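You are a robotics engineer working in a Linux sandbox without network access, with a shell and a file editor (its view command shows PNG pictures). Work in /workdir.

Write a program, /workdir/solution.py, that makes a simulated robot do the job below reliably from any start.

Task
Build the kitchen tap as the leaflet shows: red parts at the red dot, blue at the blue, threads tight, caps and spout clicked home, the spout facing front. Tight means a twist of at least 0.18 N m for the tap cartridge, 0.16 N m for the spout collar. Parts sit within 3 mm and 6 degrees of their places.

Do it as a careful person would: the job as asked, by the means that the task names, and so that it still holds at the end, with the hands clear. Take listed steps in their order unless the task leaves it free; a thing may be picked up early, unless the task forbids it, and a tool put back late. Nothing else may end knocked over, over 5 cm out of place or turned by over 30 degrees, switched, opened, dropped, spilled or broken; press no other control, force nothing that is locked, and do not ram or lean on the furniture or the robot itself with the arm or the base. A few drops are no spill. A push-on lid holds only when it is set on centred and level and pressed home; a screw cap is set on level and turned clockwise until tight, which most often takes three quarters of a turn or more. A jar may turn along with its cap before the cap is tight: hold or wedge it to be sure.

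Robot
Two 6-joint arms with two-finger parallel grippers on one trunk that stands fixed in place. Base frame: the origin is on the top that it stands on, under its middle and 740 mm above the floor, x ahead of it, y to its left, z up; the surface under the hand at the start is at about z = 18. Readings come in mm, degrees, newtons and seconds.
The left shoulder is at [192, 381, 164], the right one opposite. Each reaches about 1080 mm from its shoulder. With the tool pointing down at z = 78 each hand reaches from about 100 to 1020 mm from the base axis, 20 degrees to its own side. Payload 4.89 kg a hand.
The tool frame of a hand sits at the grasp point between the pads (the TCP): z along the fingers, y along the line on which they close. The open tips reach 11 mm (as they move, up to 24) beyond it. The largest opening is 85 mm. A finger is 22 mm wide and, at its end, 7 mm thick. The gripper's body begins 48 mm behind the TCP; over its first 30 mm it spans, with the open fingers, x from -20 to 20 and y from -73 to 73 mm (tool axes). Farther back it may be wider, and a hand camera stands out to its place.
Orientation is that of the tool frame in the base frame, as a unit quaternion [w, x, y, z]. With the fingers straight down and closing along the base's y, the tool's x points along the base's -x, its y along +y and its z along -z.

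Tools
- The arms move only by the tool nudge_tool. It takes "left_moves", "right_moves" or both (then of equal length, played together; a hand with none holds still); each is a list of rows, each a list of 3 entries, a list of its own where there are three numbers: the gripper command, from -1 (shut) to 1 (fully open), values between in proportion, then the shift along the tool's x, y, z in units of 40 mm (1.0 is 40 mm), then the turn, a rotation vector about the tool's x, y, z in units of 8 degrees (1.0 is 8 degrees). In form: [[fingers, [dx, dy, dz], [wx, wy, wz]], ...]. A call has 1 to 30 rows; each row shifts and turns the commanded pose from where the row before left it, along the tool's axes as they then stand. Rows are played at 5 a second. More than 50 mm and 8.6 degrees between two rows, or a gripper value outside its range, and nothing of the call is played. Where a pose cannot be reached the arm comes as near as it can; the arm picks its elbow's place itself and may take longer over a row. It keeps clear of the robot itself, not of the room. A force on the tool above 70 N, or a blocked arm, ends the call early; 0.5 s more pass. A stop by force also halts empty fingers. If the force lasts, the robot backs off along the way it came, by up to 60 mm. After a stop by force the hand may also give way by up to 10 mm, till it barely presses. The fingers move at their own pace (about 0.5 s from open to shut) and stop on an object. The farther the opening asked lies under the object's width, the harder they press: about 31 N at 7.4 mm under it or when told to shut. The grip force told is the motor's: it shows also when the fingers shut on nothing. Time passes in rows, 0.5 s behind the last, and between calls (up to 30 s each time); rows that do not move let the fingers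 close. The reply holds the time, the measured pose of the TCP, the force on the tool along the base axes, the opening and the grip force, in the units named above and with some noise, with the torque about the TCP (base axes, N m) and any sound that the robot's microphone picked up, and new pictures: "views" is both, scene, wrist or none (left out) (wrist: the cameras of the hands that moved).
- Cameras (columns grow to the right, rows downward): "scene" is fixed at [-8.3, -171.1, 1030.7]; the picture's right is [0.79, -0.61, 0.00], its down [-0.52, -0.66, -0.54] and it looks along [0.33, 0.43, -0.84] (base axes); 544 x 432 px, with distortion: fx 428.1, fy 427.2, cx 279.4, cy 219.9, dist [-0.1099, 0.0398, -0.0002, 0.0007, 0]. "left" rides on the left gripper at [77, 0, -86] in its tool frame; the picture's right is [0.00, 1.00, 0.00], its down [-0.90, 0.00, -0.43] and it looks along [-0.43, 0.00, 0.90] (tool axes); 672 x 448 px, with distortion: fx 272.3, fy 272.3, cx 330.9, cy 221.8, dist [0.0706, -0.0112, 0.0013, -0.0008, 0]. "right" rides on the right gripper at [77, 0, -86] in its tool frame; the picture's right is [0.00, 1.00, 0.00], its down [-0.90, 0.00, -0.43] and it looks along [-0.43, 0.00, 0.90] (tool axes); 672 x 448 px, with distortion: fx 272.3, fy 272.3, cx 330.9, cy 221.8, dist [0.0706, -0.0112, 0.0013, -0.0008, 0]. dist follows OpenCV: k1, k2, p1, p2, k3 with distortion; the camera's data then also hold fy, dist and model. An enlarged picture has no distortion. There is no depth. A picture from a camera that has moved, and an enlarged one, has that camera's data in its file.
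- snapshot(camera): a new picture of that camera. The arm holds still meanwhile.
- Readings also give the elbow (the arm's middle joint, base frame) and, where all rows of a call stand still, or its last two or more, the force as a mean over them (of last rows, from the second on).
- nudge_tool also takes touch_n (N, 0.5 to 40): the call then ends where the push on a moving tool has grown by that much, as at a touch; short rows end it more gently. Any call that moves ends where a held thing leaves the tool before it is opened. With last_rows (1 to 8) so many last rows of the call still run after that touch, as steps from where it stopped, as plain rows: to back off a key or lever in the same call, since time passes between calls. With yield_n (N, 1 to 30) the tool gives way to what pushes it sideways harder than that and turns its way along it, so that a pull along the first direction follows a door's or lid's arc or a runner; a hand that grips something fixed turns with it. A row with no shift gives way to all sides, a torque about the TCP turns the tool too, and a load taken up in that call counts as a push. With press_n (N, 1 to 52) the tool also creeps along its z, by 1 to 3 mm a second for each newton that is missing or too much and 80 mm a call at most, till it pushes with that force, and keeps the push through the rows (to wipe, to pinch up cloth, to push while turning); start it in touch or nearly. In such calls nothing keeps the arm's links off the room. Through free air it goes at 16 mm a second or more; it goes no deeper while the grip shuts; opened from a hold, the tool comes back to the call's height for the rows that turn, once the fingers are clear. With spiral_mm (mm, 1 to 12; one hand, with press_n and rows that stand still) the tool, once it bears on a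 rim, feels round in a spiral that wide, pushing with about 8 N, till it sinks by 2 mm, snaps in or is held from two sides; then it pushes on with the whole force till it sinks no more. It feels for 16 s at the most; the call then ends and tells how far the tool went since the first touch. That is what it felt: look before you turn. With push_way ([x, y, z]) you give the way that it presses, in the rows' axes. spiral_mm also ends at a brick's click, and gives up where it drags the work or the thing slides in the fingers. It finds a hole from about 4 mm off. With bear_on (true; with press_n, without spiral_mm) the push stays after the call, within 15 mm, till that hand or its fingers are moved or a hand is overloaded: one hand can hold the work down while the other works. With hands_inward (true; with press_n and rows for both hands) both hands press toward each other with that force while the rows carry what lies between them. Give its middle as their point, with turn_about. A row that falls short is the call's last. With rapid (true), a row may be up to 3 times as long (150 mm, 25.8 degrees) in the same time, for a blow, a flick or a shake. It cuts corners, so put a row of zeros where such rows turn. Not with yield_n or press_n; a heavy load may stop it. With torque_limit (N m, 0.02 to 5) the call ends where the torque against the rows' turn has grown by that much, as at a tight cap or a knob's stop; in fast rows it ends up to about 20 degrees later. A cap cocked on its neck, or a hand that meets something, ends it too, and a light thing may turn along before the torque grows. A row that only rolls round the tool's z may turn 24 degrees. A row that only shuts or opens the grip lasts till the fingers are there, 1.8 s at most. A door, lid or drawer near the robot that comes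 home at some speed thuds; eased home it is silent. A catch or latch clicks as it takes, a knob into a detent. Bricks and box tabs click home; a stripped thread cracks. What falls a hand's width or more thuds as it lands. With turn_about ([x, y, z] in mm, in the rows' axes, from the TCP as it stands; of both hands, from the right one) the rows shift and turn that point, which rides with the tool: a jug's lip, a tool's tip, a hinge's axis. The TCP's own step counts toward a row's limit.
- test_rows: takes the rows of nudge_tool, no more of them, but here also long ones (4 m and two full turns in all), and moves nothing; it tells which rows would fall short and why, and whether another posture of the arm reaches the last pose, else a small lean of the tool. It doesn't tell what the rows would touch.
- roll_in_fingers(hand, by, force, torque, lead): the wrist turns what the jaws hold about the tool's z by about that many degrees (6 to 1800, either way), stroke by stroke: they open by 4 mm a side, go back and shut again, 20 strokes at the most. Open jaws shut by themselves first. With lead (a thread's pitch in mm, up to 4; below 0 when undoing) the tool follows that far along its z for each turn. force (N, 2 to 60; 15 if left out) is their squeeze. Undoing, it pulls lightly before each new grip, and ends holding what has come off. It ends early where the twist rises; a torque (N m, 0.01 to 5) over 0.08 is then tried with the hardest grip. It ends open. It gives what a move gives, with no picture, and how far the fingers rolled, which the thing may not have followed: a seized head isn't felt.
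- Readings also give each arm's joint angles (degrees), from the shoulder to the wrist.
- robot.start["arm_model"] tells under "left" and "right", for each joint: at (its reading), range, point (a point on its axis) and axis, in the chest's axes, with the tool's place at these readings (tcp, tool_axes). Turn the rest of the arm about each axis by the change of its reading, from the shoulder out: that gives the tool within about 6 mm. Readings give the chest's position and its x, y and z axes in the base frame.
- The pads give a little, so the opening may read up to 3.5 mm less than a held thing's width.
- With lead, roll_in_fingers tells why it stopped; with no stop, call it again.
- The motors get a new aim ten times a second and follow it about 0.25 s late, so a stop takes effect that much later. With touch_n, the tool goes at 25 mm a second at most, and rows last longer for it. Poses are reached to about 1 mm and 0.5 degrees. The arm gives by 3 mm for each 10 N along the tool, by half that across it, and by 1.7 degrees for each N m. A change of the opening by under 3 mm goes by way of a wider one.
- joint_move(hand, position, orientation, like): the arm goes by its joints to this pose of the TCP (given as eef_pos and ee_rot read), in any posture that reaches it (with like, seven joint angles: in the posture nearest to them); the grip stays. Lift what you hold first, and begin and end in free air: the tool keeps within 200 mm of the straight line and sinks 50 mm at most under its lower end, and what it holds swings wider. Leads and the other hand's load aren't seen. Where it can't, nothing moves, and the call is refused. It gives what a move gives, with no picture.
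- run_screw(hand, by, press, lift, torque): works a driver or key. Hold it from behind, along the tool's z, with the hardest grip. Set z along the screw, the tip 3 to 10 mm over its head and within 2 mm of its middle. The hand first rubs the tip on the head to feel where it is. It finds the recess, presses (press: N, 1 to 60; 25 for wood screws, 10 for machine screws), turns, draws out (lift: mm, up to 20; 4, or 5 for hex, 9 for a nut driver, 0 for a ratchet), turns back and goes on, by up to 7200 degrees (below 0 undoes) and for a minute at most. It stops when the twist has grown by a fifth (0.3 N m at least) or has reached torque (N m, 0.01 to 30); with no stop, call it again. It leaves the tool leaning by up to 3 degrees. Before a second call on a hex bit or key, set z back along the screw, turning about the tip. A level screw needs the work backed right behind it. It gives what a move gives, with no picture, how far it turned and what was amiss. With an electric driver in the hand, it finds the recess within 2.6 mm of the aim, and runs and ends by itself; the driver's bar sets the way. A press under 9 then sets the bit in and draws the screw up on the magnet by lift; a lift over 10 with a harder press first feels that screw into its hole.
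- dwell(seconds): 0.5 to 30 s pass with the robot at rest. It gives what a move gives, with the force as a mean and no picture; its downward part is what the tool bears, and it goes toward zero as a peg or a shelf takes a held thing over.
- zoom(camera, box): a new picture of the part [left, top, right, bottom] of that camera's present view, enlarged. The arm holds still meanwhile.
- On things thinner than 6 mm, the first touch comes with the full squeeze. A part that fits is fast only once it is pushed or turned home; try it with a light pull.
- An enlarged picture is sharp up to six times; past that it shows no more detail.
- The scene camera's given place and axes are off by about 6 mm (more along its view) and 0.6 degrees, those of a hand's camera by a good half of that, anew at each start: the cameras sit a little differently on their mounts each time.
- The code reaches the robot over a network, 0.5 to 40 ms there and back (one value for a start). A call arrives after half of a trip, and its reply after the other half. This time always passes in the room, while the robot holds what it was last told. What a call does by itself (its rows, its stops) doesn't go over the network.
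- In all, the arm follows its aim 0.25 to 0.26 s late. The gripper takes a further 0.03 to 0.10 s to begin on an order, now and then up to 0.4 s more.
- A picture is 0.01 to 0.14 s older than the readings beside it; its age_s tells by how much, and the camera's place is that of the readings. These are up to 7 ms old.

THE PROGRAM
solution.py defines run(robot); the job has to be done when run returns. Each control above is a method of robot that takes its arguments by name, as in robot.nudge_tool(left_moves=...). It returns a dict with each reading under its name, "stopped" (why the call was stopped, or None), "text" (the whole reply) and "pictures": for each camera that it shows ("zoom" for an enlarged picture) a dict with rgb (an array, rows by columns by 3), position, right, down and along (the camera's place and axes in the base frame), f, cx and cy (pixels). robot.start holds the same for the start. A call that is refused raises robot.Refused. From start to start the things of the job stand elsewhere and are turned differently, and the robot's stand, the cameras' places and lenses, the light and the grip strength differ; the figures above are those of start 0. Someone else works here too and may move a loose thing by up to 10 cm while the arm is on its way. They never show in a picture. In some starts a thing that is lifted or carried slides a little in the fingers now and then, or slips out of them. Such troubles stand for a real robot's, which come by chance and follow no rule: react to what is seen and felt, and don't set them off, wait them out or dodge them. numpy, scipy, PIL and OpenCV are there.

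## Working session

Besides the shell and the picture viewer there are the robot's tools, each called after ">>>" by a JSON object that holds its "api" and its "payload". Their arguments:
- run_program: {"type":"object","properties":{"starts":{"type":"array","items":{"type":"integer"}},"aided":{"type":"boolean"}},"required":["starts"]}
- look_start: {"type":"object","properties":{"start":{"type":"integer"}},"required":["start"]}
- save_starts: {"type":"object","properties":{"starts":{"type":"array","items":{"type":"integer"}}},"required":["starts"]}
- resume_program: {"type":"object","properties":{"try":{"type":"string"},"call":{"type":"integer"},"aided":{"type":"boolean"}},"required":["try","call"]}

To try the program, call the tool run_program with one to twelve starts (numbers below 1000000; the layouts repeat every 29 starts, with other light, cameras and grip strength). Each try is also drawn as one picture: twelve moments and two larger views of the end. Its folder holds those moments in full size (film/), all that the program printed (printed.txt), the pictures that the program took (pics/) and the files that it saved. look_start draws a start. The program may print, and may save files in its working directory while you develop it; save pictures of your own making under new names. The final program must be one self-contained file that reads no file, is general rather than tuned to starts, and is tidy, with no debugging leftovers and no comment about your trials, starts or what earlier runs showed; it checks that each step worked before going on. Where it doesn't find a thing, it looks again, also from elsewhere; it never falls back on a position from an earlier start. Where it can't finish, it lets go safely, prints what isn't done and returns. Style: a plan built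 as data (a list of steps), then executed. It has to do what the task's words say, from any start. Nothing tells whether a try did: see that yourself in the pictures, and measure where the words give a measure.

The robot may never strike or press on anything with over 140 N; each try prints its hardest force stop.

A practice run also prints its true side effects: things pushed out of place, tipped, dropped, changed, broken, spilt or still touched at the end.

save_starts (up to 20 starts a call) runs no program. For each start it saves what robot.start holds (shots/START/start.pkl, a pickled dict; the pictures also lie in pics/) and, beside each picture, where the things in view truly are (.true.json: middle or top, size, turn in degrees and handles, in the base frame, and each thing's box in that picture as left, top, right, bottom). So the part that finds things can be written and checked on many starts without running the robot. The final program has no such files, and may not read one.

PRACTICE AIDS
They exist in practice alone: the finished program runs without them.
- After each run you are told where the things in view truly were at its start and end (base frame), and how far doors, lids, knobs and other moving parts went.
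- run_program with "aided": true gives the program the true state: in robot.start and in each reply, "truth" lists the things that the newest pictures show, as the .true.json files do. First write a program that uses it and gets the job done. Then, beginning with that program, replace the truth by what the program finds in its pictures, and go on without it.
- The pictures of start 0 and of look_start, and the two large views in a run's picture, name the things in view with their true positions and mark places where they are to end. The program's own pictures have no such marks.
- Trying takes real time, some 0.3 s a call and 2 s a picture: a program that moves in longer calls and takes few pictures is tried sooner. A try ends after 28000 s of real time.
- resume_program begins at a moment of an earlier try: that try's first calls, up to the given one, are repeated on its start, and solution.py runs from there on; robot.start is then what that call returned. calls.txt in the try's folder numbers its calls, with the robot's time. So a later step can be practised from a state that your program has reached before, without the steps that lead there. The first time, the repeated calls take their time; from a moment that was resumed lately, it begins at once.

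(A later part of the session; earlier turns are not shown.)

```bash
cd /workdir; ls; ls dev; wc -l dev/p*.py dev/wrap.py
```

```text
dev
pics
runs
shots
solution.py
start0
__pycache__
cal0.npy
cal0.py
cal1.py
calib.pkl
collect.py
dat.py
ev.py
ev2.py
ev3.py
ev4.py
exhead.py
grid.py
hy.py
ih.py
layouts.pkl
m0.png
m1.png
mk.sh
mont.py
old
p1_base.py
p2_vision.py
p3_arm.py
p4_parts.py
p5_task.py
prof.py
rect.py
rz.py
show.py
show2.py
st.py
sv1.pkl
sv7.pkl
t.py
tab.py
tr.py
v.png
v1.png
wrap.py
  394 dev/p1_base.py
  244 dev/p2_vision.py
  294 dev/p3_arm.py
  277 dev/p4_parts.py
  508 dev/p5_task.py
   20 dev/prof.py
   42 dev/wrap.py
 1779 total
```

```bash
cd /workdir/dev; cat p1_base.py p2_vision.py
```

```text
"""Build the kitchen tap from its loose parts, in the order of the leaflet.

Lengths are in mm, angles in degrees, and poses are 4 x 4 matrices. A part's frame lies in the
middle of its underside, with z up along its axis. Parts are found by matching the edges and
colours of their known shapes to the pictures of the hand cameras.
"""
import re
from collections import Counter, namedtuple
from contextlib import suppress
from dataclasses import dataclass
from functools import cache, cached_property
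from itertools import chain, islice, product

import cv2
import numpy as np
from scipy.optimize import least_squares
from scipy.spatial.transform import Rotation


class Trouble(Exception):
    """An action did not work as planned."""


# ---------------------------------------------------------------------------------------------
# Poses
# ---------------------------------------------------------------------------------------------

norm = np.linalg.norm
inverse = np.linalg.inv
UP = np.array([0.0, 0.0, 1.0])
DOWN = np.diag([-1.0, 1.0, -1.0, 1.0])


def pose_of(place=(0, 0, 0), axes=np.eye(3)):
    pose = np.eye(4)
    pose[:3, :3], pose[:3, 3] = axes[:3, :3], place
    return pose


def shift(x=0.0, y=0.0, z=0.0):
    return pose_of((x, y, z))


def turn(x=0.0, y=0.0, z=0.0):
    return pose_of(axes=cv2.Rodrigues(np.radians([x, y, z]))[0])


def origin(pose):
    return pose[:3, 3]


def carry(pose, points):
    return np.asarray(points, float) @ pose[:3, :3].T + origin(pose)


def unit(vectors):
    return vectors / (norm(vectors, axis=-1, keepdims=True) + 1e-12)


def angle_between(a, b):
    return np.degrees(np.arccos(np.clip(unit(a) @ unit(b), -1, 1)))


def heading(vector):
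    return np.degrees(np.arctan2(vector[1], vector[0]))


def wrapped(angle, period=360):
    return (angle + period / 2) % period - period / 2


def tilt_of(pose):
    return angle_between(pose[:3, 2], UP)


def alike(pose, other, distance):
    """Whether two poses are turned much the same way and lie within this distance."""
    change = pose - other
    return abs(change[:3, :3]).max() < 0.1 and norm(origin(change)) < distance


def turn_vector(pose):
    return Rotation.from_matrix(pose[:3, :3]).as_rotvec(degrees=True)


# ---------------------------------------------------------------------------------------------
# Solids, for keeping clear of things
# ---------------------------------------------------------------------------------------------

Solid = namedtuple("Solid", "pose half round")


def box(xs, ys, zs):
    spans = np.array([xs, ys, zs], float)
    return Solid(pose_of(spans.mean(1)), np.ptp(spans, axis=1) / 2, False)


def along(start, end):
    """A pose at start whose z points to end."""
    z = unit(np.subtract(end, start, dtype=float))
    x = unit(np.cross([0, 1, 0] if abs(z[1]) < 0.9 else [1, 0, 0], z))
    return pose_of(start, np.column_stack([x, np.cross(z, x), z]))


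def rod(start, end, radius):
    half = norm(np.subtract(end, start)) / 2
    return Solid(along(start, end) @ shift(z=half), np.array([radius, radius, half]), True)


def post(radius, low, high, x=0.0, y=0.0):
    return rod((x, y, low), (x, y, high), radius)


def placed(pose, solids):
    return [solid._replace(pose=pose @ solid.pose) for solid in solids]


class Obstacles:
    """Signed distances to a set of solids."""

    def __init__(self, solids):
        self.to_local = inverse([solid.pose for solid in solids])[:, :3]
        self.half = np.array([solid.half for solid in solids])[..., None]
        self.round = np.array([solid.round for solid in solids])

    def distances(self, points, which=slice(None)):
        """The distance of each point from each solid, one row for a solid."""
        local = np.abs(self.to_local[which] @ np.vstack([points.T, np.ones(len(points))]))
        is_round = self.round[which]
        local[is_round, 0] = np.hypot(local[is_round, 0], local[is_round, 1])
        local[is_round, 1] = 0
        local -= self.half[which]
        return norm(np.maximum(local, 0), axis=1) + np.minimum(local.max(1), 0)

    def gap(self, balls, enough=30.0):
        """The least distance of these balls (x, y, z, radius) from the solids, up to enough."""
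        middle = balls[:, :3].mean(0, keepdims=True)
        reach = (norm(balls[:, :3] - middle, axis=1) + balls[:, 3]).max() + enough
        near = self.distances(middle)[:, 0] < reach
        if not near.any():
            return enough
        return min(enough, (self.distances(balls[:, :3], near) - balls[:, 3]).min())


def as_balls(points, radius=0.0):
    return np.column_stack([points, np.full(len(points), radius)])


def carry_balls(pose, balls):
    return np.column_stack([carry(pose, balls[:, :3]), balls[:, 3]])


# ---------------------------------------------------------------------------------------------
# Shapes, for recognising things
# ---------------------------------------------------------------------------------------------

TINTS = {  # the logarithms of red over green and of blue over green
    "red": (0.85, -0.2), "blue": (-0.35, 0.45), "green": (-0.3, -0.37), "brass": (0.24, -0.66),
    "chrome": (0.06, -0.09), "board": (0.16, -0.21), "block": (0.31, -0.41), "mat": (-0.2, -0.17)}
COLOURS = list(TINTS)


def half_planes(radius, spacing):
    """Matrices that take (radius, height) to points spread round the z axis."""
    angles = np.linspace(0, 2 * np.pi, max(12, int(2 * np.pi * radius / spacing)), endpoint=False)
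    return np.array([[[np.cos(angle), np.sin(angle), 0], UP] for angle in angles])


def spaced(start, end, count):
    return start + np.outer((np.arange(count) + 0.5) / max(count, 1), end - start)


class Lathe:
    """A body of revolution. Its profile (radius, height) runs up the outside."""

    GRAIN = 0.125

    def __init__(self, profile, colour, pose=np.eye(4), creases=True, outline=True):
        self.profile = np.array(profile, float)
        self.colour, self.outline = COLOURS.index(colour), outline
        self.pose, self.to_local = pose, inverse(pose)
        runs = unit(np.diff(self.profile, axis=0))
        self.normals = np.column_stack([runs[:, 1], -runs[:, 0]])
        self.sharp = ((runs[1:] * runs[:-1]).sum(1) < np.cos(np.radians(32))) & creases
        corners = self.profile
        if norm(corners[0] - corners[-1]) > 0:
            corners = np.vstack([corners, [0, corners[-1, 1]], [0, corners[0, 1]]])
        self.low = np.array([0, corners[:, 1].min() - 1])
        cells = np.round((corners - self.low) / self.GRAIN).astype(np.int32)
        section = cv2.fillPoly(np.zeros(cells.max(0)[::-1] + 8, np.uint8), [cells], 1)
        self.section = cv2.erode(section, np.ones((5, 5))) > 0

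    def contains(self, points):
        local = carry(self.to_local, points)
        rows = ((local[..., 2] - self.low[1]) / self.GRAIN).astype(int)
        columns = (np.hypot(local[..., 0], local[..., 1]) / self.GRAIN).astype(int)
        height, width = self.section.shape
        return self.section[rows.clip(0, height - 1), columns.clip(0, width - 1)]

    @cache
    def rims(self, spacing):
        """Points round each corner of the profile, their tangents, both normals, and if sharp."""
        rims = []
        for k, corner in enumerate(self.profile[1:-1]):
            planes = half_planes(corner[0], spacing)
            rims.append((corner @ planes, np.cross(UP, planes[:, 0]), self.normals[k] @ planes,
                         self.normals[k + 1] @ planes, np.full(len(planes), self.sharp[k])))
        return [np.concatenate(column) for column in zip(*rims)]

    @cache
    def skin(self, spacing):
        """Points spread over the outer surface, and their normals."""
        rings = [(np.zeros((0, 3)), np.zeros((0, 3)))]
        for start, end, normal in zip(self.profile, self.profile[1:], self.normals):
            if norm(end - start) > 2.5 and normal[0] > -0.5:
                for point in spaced(start, end, np.ceil(norm(end - start) / spacing)):
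                    planes = half_planes(point[0], spacing)
                    rings.append((point @ planes, normal @ planes))
        return [np.concatenate(column) for column in zip(*rings)]

    def edges(self, eye, spacing):
        """Points and tangents of the creases and the outline, as seen from eye."""
        eye = carry(self.to_local, eye)
        points, tangents = [np.zeros((0, 3))], [np.zeros((0, 3))]
        if len(self.sharp):
            rim, runs, *normals, sharp = self.rims(spacing)
            below, above = ((normal * (eye - rim)).sum(1) > 0 for normal in normals)
            shown = np.where(sharp, below | above, below ^ above)
            points, tangents = [rim[shown]], [runs[shown]]
        for start, end, (out, up) in zip(self.profile, self.profile[1:], self.normals):
            lean, scale = out * start[0] - up * (eye[2] - start[1]), out * np.hypot(*eye[:2])
            if abs(lean) < abs(scale):
                steps = spaced(start, end, round(norm(end - start) / spacing))
                for side in (-1, 1):
                    angle = np.arctan2(eye[1], eye[0]) + side * np.arccos(lean / scale)
                    plane = np.array([[np.cos(angle), np.sin(angle), 0], UP])
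                    points.append(steps @ plane)
                    tangents.append((0 * steps + [-up, out]) @ plane)
        return carry(self.pose, np.vstack(points)), np.vstack(tangents) @ self.pose[:3, :3].T

    def faces(self, eye, spacing):
        """Points of the surface that is turned towards eye."""
        points, normals = self.skin(spacing)
        facing = (normals * unit(carry(self.to_local, eye) - points)).sum(1)
        return carry(self.pose, points[facing > 0.45])


class Shape:
    """A thing made of bodies of revolution, with simple solids that enclose it."""

    def __init__(self, lathes, solids, period=0):
        self.lathes, self.solids = lathes, solids
        self.colours = {lathe.colour for lathe in lathes if np.ptp(lathe.profile[:, 1]) > 2.5}
        self.period = period  # the least turn about z that leaves it unchanged; 0 if it is round
        rims = [carry(solid.pose, solid.half[1:] * [1, end] @ half_planes(solid.half[1], 6))
                for solid in solids for end in (-1, 1)]
        self.hull = np.vstack(rims)
        self.middle = (self.hull.min(0) + self.hull.max(0)) / 2
        self.radius = norm(self.hull - self.middle, axis=1).max()

    def in_sight(self, points, eye):
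        depths = np.r_[0.7, 1.3, np.arange(2, 14, 1.0), np.linspace(14, 2 * self.radius, 24)]
        rays = points[:, None] + unit(eye - points)[:, None] * depths[:, None]
        return ~np.any([lathe.contains(rays).any(1) for lathe in self.lathes], axis=0)

    def edges(self, eye, spacing):
        found = [lathe.edges(eye, spacing) for lathe in self.lathes if lathe.outline]
        points, tangents = (np.vstack(column) for column in zip(*found))
        shown = self.in_sight(points, eye)
        return points[shown], tangents[shown]

    def faces(self, eye, spacing):
        found = [lathe.faces(eye, spacing) for lathe in self.lathes]
        colours = np.repeat([lathe.colour for lathe in self.lathes], [len(f) for f in found])
        points = np.vstack(found)
        shown = self.in_sight(points, eye)
        return points[shown], colours[shown]


def washer_shape():
    profile = [(15.4, 0), (15.9, 0.5), (15.9, 2.5), (15.4, 3), (11, 3), (10.2, 2.2), (10.2, 0.8),
               (11, 0), (15.4, 0)]
    return Shape([Lathe(profile, "green")], [post(16, 0, 3)])


def cartridge_shape(colour):
    lathes = [Lathe([(0, 0), (8, 0), (9.6, 1.6), (9.6, 12.3), (0, 12.3)], colour),
              Lathe([(9.7, 12.3), (9.7, 20)], "brass"),
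              Lathe([(9.7, 20), (15, 20), (15, 22), (12.4, 22)], "brass"),
              Lathe([(12.4, 22), (12.4, 33)], "brass", outline=False),
              Lathe([(0, 33), (11.5, 33), (11.5, 42), (10.5, 43), (4, 43)], colour),
              Lathe([(4, 43), (4, 74.8), (2.8, 76), (0, 76)], "brass")]
    return Shape(lathes, [post(10, 0, 20), post(15, 20, 22), post(13.5, 22, 33),
                          post(11.5, 33, 43), post(4, 43, 76)])


def shroud_shape():
    profile = [(16.5, 0), (19.5, 0), (19.5, 17), (18.7, 20.5), (17.1, 23.2), (13.7, 25.7), (10, 26.6),
               (5.4, 26.6), (4.5, 25.7), (4.5, 23), (16.5, 22.4), (16.5, 0)]
    return Shape([Lathe(profile, "chrome")], [post(19.5, 0, 21), post(17, 21, 26.4)])


def handle_shape():
    hub = [(4.6, 0), (10.5, 0), (10.5, 15.2), (9.8, 16), (4.7, 16), (4.6, 0)]
    spoke = [(4.5, 10.5), (4, 19), (6.1, 23), (6.1, 26), (3.5, 29), (0, 29)]
    ends = [(29, 0, 9), (0, 29, 9), (-29, 0, 9), (0, -29, 9)]
    spokes = [Lathe(spoke, "chrome", along((0, 0, 9), end), creases=False) for end in ends]
    solids = [solid for lathe in spokes
              for solid in placed(lathe.pose, [post(4.5, 10, 21), post(6, 21, 28.5)])]
    return Shape([Lathe(hub, "chrome")] + spokes, [post(10.5, 0, 16)] + solids, period=90)


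def cap_shape(colour):
    button = [(0, 2.5), (10.3, 2.5), (10.3, 11.9), (9.8, 11.9), (9.8, 15), (5.5, 16.5), (0, 17)]
    lathes = [Lathe([(0, 0), (10.3, 0), (10.3, 2.5)], "chrome"), Lathe(button, colour)]
    return Shape(lathes, [post(10.4, 0, 15), post(6, 15, 17)])


def collar_shape():
    profile = [(17, 0), (21.4, 0), (21.4, 17.2), (20.7, 18), (11.2, 18), (9.6, 16.5), (9.6, 14.5),
               (17, 14.5), (17, 0)]
    return Shape([Lathe(profile, "chrome")], [post(21.5, 0, 18)])


ARCH_HEIGHT, ARCH_RADIUS, PLUG_LENGTH = 126.0, 60.0, 34.0


def on_arch(angle):
    """The pose on the spout's centre line this far round its bend, with z along the tube."""
    return shift(ARCH_RADIUS, 0, ARCH_HEIGHT) @ turn(y=angle) @ shift(-ARCH_RADIUS)


def spout_shape():
    """The spout's frame lies under the bead above its plug, with x towards the outlet."""
    outlet = 2 * ARCH_RADIUS
    line = [(0, 0, 10), (0, 0, 48), (0, 0, 86)]
    line += [origin(on_arch(angle)) for angle in range(0, 181, 15)] + [(outlet, 0, 119)]
    pieces = list(zip(line, line[1:]))
    lathes = [Lathe([(10.2, 0), (10.2, norm(np.subtract(b, a)))], "chrome", along(a, b))
              for a, b in pieces]
    lathes += [Lathe([(0, 0), (13.7, 0), (13.7, 2), (11.1, 9), (0, 9)], "chrome"),
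               Lathe([(0, 102.7), (12.2, 102.7), (12.2, 119), (0, 119)], "chrome", shift(outlet))]
    solids = [rod(a, b, 11.5) for a, b in pieces]
    solids += [post(9.2, -PLUG_LENGTH, 0), post(14, 0, 10), post(13, 100, 119, outlet)]
    return Shape(lathes, solids, period=360)


# ---------------------------------------------------------------------------------------------
# The work station, in the tap's frame: on the bench under the middle port, x to the back
# ---------------------------------------------------------------------------------------------

BOARD_HALF, BOARD_TOP = np.array([150.0, 240.0]), 26.0
PORT_OFFSET, DOT_OFFSET, DOT_RADIUS, DOT_TOP = 85.0, 41.0, 11.0, 56.0
PORT_TOP, THREAD_TOP = 101.6, 108.0
WASHER_PEGS, WASHER_PEG_TOP = [(-115, 195), (-115, -195)], 35.0
SMALL_PEGS = [(-115, 125), (-115, -45), (-115, -125), (110, 195)]
BOARD_HOLES = [(-40, 195), (-40, -195)]
SPOUT_HOLDER = np.array([109.0, -209.0, 38.0])


def dot_shape(colour):
    profile = [(DOT_RADIUS, -0.1), (DOT_RADIUS, 0), (0, 0)]
    return Shape([Lathe(profile, colour)], [post(DOT_RADIUS, -0.1, 0)])


def thread_shape():
    profile = [(15.6, -0.1), (15.6, 0), (10.9, 0), (9.55, -1.7), (9.55, -3), (15.6, -0.1)]
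    return Shape([Lathe(profile, "brass")], [post(15.6, -3, 0)])


LANDMARKS = [(dot_shape("red"), (-DOT_OFFSET, PORT_OFFSET, DOT_TOP)),
             (dot_shape("blue"), (-DOT_OFFSET, -PORT_OFFSET, DOT_TOP)),
             (thread_shape(), (0, 0, THREAD_TOP))]

BENCH = [box((-2000, 2000), (-2000, 2000), (-100, 0))]
BOARD = [box((-150, 150), (-240, 240), (0, BOARD_TOP))]
WASHER_SEATS = [post(12.5, BOARD_TOP, WASHER_PEG_TOP, *peg) for peg in WASHER_PEGS]
PEGS = ([post(9.5, BOARD_TOP, 38, *peg) for peg in WASHER_PEGS]
        + [post(3.7, BOARD_TOP, 33, *peg) for peg in SMALL_PEGS])
HOLDER = [post(20, BOARD_TOP, SPOUT_HOLDER[2], *SPOUT_HOLDER[:2])]
BLOCK = [box((-55, 55), (-125, 125), (BOARD_TOP, DOT_TOP))]
DECK = [box((-27, 27), (-113, 113), (DOT_TOP, 77))]
SIDE_PORTS = [post(21, 77, PORT_TOP, 0, side * PORT_OFFSET) for side in (-1, 1)]
MIDDLE_PORT = [post(22, 77, 94), post(16.7, 94, THREAD_TOP)]
BOLTS = [post(6, DOT_TOP, 63, x, y) for x in (-43, 43) for y in (-111, 111)]
LEAFLET = placed(shift(155) @ turn(y=24), [box((0, 300), (-1000, 300), (-50, 310))])
RACK = [box((-150, 150), (-900, -300), (0, 18))]
ON_RACK = ([box((-150, 150), (-900, -380), (18, 60))]
           + [post(21, 18, 103, x, -335) for x in (-115, -40, 35, 110)])
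SUPPORTS = BENCH + RACK + BOARD + WASHER_SEATS + BLOCK + DECK
UPRIGHTS = HOLDER + SIDE_PORTS + MIDDLE_PORT + BOLTS + LEAFLET + ON_RACK
FIXTURES = SUPPORTS + UPRIGHTS + PEGS
FLOORS = np.array([solid.pose[2, 3] + solid.half[2] for solid in SUPPORTS])
USUAL_FLOORS = FLOORS[FLOORS < DOT_TOP]


# ---------------------------------------------------------------------------------------------
# Finding shapes in pictures
# ---------------------------------------------------------------------------------------------

DIRECTIONS = 12
Sketch = namedtuple("Sketch", "edges tangents faces colours share")


class View:
    """An enlarged picture from a hand camera."""

    def __init__(self, picture, tool, mount, arm_solids):
        self.rgb = cv2.GaussianBlur(picture["rgb"].astype(np.float32), (0, 0), 1.0)
        self.size = np.array(self.rgb.shape[1::-1])
        self.focal, self.centre = picture["f"], np.array([picture["cx"], picture["cy"]]) - 0.5
        self.tool, self.camera, self.arm_solids = tool, tool @ mount, arm_solids

    @property
    def eye(self):
        return origin(self.camera)

    def project(self, points):
        local = (points - self.eye) @ self.camera[:3, :3]
        return local[..., :2] / np.maximum(local[..., 2:], 1) * self.focal + self.centre

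    def on_level(self, pixels, height):
        """The points at this height that are seen at these pixels."""
        rays = np.column_stack([(pixels - self.centre) / self.focal, np.ones(len(pixels))])
        rays = rays @ self.camera[:3, :3].T
        return self.eye + rays * (height - self.eye[2]) / rays[:, 2:]

    def frames(self, points):
        pixels = self.project(points)
        return np.all((pixels > 0) & (pixels < self.size - 1), axis=-1)

    def sample(self, layers, which, pixels):
        columns, rows = np.moveaxis(np.clip(pixels + 0.5, 0, self.size - 1).astype(int), -1, 0)
        return layers[which, rows, columns]

    @cached_property
    def tints(self):
        levels = np.log(self.rgb + 8)
        return np.array([levels[..., 0], levels[..., 2]]) - levels[..., 1]

    @cached_property
    def colour_shares(self):
        """For each known colour, how surely each pixel has it."""
        known = np.array(list(TINTS.values()), np.float32)[..., None, None]
        misfit = ((self.tints - known) ** 2).sum(1) / 0.012
        weights = np.exp(misfit.min(0) - misfit)
        return weights / weights.sum(0)

    @cached_property
    def edge_distances(self):
        """By direction, row and column: the distances to the nearest faint and strong edge."""
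        levels = 500 * np.log(self.rgb + 80)
        across, down = (cv2.Sobel(levels, -1, *order).astype(np.int16) for order in ((1, 0), (0, 1)))
        least = max(20, 2.2 * np.percentile(np.hypot(across, down).max(2), 35))
        direction = np.angle(((down - 1j * across) ** 2).sum(2)) / (2 * np.pi) * DIRECTIONS
        distances = np.empty((DIRECTIONS, *direction.shape, 2), np.float16)
        for kind, limit in enumerate((least, 75)):
            edges = np.nonzero(cv2.Canny(across, down, limit, 1.7 * limit, L2gradient=True))
            for k in range(DIRECTIONS):
                blank = np.ones(direction.shape, np.uint8)
                blank[edges] = np.abs(wrapped(direction[edges] - k, DIRECTIONS)) > 1.2
                distances[k, ..., kind] = cv2.distanceTransform(blank, cv2.DIST_L2, 5).clip(0, 999)
        return distances

    def sees(self, points, blockers):
        """Which points are in the picture, with none of the blockers in front of them."""
        shown = self.frames(points)
        if shown.any():
            middle = points.mean(0)
            depths = np.geomspace(1, norm(self.eye - middle), 60)
            line = middle + np.outer(depths, unit(self.eye - middle))
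            near = blockers.distances(line) < norm(points - middle, axis=1).max()
            if near.any():
                rays = points[:, None] + unit(self.eye - points)[:, None] * depths[near.any(0), None]
                inside = blockers.distances(rays.reshape(-1, 3), near.any(1)).min(0) < -0.8
                shown &= ~inside.reshape(rays.shape[:2]).any(1)
        return shown

    def sketch(self, shape, pose, blockers=None, detail=14):
        """What this view would show of the shape, in the shape's frame."""
        eye, spacing = carry(inverse(pose), self.eye), min(shape.radius / detail, 40 / detail)
        edges, tangents = shape.edges(eye, spacing)
        faces, colours = shape.faces(eye, 2.5 * spacing)
        shown = np.ones(len(edges) + len(faces), bool)
        if blockers is not None:
            shown = self.sees(carry(pose, np.vstack([edges, faces])), Obstacles(blockers + self.arm_solids))
        on_edge, on_face = np.split(shown, [len(edges)])
        return Sketch(edges[on_edge], tangents[on_edge], faces[on_face], colours[on_face], on_edge.mean())

    def agreement(self, sketch, poses, tolerance):
        """How well edges and colours agree with the picture, from 0 to 1, for each pose."""
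        if len(sketch.edges) < 8 or not len(sketch.faces):
            return np.zeros((2, len(poses)))
        edges, ahead, faces = (self.project(points @ poses[:, :3, :3].swapaxes(1, 2) + poses[:, None, :3, 3])
                               for points in (sketch.edges, sketch.edges + sketch.tangents, sketch.faces))
        runs = ahead - edges
        direction = np.round(np.arctan2(runs[..., 1], runs[..., 0]) / np.pi * DIRECTIONS).astype(int)
        reach = max(1.2, tolerance * self.focal / norm(origin(poses[0]) - self.eye))
        misses = self.sample(self.edge_distances, direction % DIRECTIONS, edges).astype(np.float32)
        return np.array([(1 / (1 + (misses / reach) ** 2)).mean((1, 2)),
                         self.sample(self.colour_shares, sketch.colours, faces).mean(1)])


Match = namedtuple("Match", "score pose")


def best_of(matches):
    return max(matches, key=lambda match: match.score, default=Match(-np.inf, None))


def varied(shape, pose, changes, axes, floor):
    """The pose shifted and turned about the shape's middle, set down on the floor if there is one."""
    turns = Rotation.from_rotvec(changes[:, 3:] @ axes.T, degrees=True).as_matrix()
    poses = np.tile(pose, (len(changes), 1, 1))
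    poses[:, :3, :3] = turns @ pose[:3, :3]
    poses[:, :3, 3] = carry(pose, shape.middle) - poses[:, :3, :3] @ shape.middle
    if floor is not None:
        poses[:, 2, 3] = floor - (poses[:, 2, :3] @ shape.hull.T).min(1)
    poses[:, :3, 3] += changes[:, :3] @ axes.T
    return poses


def mismatch(shape, pose, other):
    """How far the shape's axis in one pose is from its axis in the other, at the worse end."""
    ends = shape.middle + np.outer([-1, 1], UP) * shape.radius
    return norm(carry(pose, ends) - carry(other, ends), axis=1).max()


def rate(views, shape, pose, blockers):
    """How well the pictures show the shape in this pose, from 0 to 1."""
    sketches = [view.sketch(shape, pose, blockers) for view in views]
    edges, colours = sum(sketch.share * view.agreement(sketch, pose[None], 0.6)[:, 0]
                         for view, sketch in zip(views, sketches))
    seen = max(0.3, sum(sketch.share for sketch in sketches))
    return edges / seen * min(1, 0.3 + 2 * colours / seen)


def fit(views, shape, pose, spread, blockers, axes=np.eye(3), floor=None, rounds=16):
    """The best match near a pose that may be off by spread: three shifts, then three turns."""
    random = np.random.default_rng(0)
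    best, scatter = np.zeros((1, 6)), np.diag(spread)
    for k, tolerance in enumerate(np.geomspace(0.6 * max(*spread[:3], 1), 0.15, rounds)):
        if k % 3 == 0:
            sketches = [view.sketch(shape, varied(shape, pose, best, axes, floor)[0], blockers)
                        for view in views]
        changes = best + random.normal(size=(120, len(scatter))) @ scatter
        poses = varied(shape, pose, changes, axes, floor)
        weights = np.array([1, min(0.6, tolerance / 4)])
        scores = sum(sketch.share * weights @ view.agreement(sketch, poses, tolerance)
                     for view, sketch in zip(views, sketches))
        scores -= 0.003 * ((changes / np.maximum(spread, 1e-6)) ** 2).sum(1)
        leaders = changes[np.argsort(-scores)[:14]]
        best, scatter = leaders.mean(0, keepdims=True), (leaders - best) / np.sqrt(len(leaders))
    pose = varied(shape, pose, best, axes, floor)[0]
    return Match(rate(views, shape, pose, blockers), pose)


def likely_pixels(view, shape):
    """A grid of the pixels that have the shape's colours and edges of all directions near them."""
    per_mm = view.focal / view.eye[2]
    stride, reach = max(1, round(2.2 * per_mm)), shape.radius * per_mm
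    likely = view.edge_distances[:, ::stride, ::stride, 0].max(0) < 1.1 * reach
    for colour in shape.colours:
        share = view.colour_shares[colour, ::stride, ::stride]
        likely &= cv2.GaussianBlur(share, (0, 0), reach / stride / 2.5) > 0.1 / len(shape.colours)
    return np.argwhere(likely)[:, ::-1] * stride


def scan(view, shape, rests, floors, station):
    """Rough matches for the shape lying, turned like one of the rests, on one of the floors."""
    pixels = likely_pixels(view, shape)
    for rest, floor in product(rests, floors):
        pose = varied(shape, rest, np.zeros((1, 6)), np.eye(3), floor)[0]
        middle = carry(pose, shape.middle)
        places = view.on_level(pixels, middle[2])
        places = places[station.may_rest(places, floor)]
        for tile in np.unique(places // 70, axis=0):
            near = places[np.all(places // 70 == tile, axis=1)]
            poses = np.tile(pose, (len(near), 1, 1))
            poses[:, :3, 3] += near - middle
            edges, colours = view.agreement(view.sketch(shape, poses.mean(0), detail=8), poses, 2.0)
            scores = edges * np.minimum(1, 0.3 + colours)
            for k in np.argsort(-scores)[:40]:
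                yield Match(scores[k], poses[k]), floor


def search(views, shape, rests, floors, station, most):
    """The best matches of the shape anywhere in the views, in different poses."""
    rough = [found for view in views for found in scan(view, shape, rests, floors, station)]
    matches, tried = [], []
    for match, floor in sorted(rough, key=lambda found: -found[0].score):
        if len(tried) == most or match.score < 0.3:
            break
        if all(mismatch(shape, match.pose, other) > shape.radius / 2 for other in tried):
            tried.append(match.pose)
            seen_in = [view for view in views if view.frames(carry(match.pose, shape.middle))]
            sway = 0 if abs(match.pose[2, 2]) == 1 else 6
            matches.append(fit(seen_in or views, shape, match.pose, (2.5, 2.5, 0, sway, sway, 6),
                               station.solids(), floor=floor, rounds=12))
    return sorted(matches, key=lambda match: -match.score)


def spots(view, colour, height):
    """Where the patches of a colour lie, if they are at this height."""
    mask = (view.colour_shares[COLOURS.index(colour)] > 0.5).astype(np.uint8)
    _, _, stats, centres = cv2.connectedComponentsWithStats(mask)
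    places = view.on_level(centres[1:], height)
    areas = stats[1:, cv2.CC_STAT_AREA] * ((view.eye[2] - height) / view.focal) ** 2
    return places[(areas > 150) & (areas < 2500)]


def spot_tap(view):
    """The rough pose of the tap, from its two dots and the brass thread behind them, or None."""
    found = []
    for red, blue, thread in product(spots(view, "red", DOT_TOP), spots(view, "blue", DOT_TOP),
                                     spots(view, "brass", THREAD_TOP - 5)):
        tap = shift(*(red + blue) / 2) @ turn(z=heading(red - blue) - 90) @ shift(DOT_OFFSET, 0, -DOT_TOP)
        misfit = abs(norm(red - blue) - 2 * PORT_OFFSET) + norm((thread - origin(tap))[:2])
        found.append(Match(-misfit, tap))
    best = best_of(found)
    return best.pose if best.score > -18 else None


def solve_mount(sightings, mount, tap):
    """The camera's pose on the hand and the tap's pose that explain (tool, landmark, ray) best."""
    def corrected(values):
        return (mount @ shift(*values[:3]) @ turn(*values[3:6]),
                tap @ shift(*values[6:9]) @ turn(z=values[9]))

    def misses(values):
        new_mount, new_tap = corrected(values)
        seen = [(carry(inverse(tool @ new_mount) @ new_tap, place), ray) for tool, place, ray in sightings]
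        return np.array([point[:2] - ray * point[2] for point, ray in seen])

    likely = np.array([6, 6, 6, 0.6, 0.6, 0.6, 30, 30, 2, 5])
    values = least_squares(lambda v: np.r_[misses(v).ravel() / 0.15, v / likely], np.zeros(10),
                           loss="soft_l1").x
    return *corrected(values), norm(misses(values), axis=1)
```

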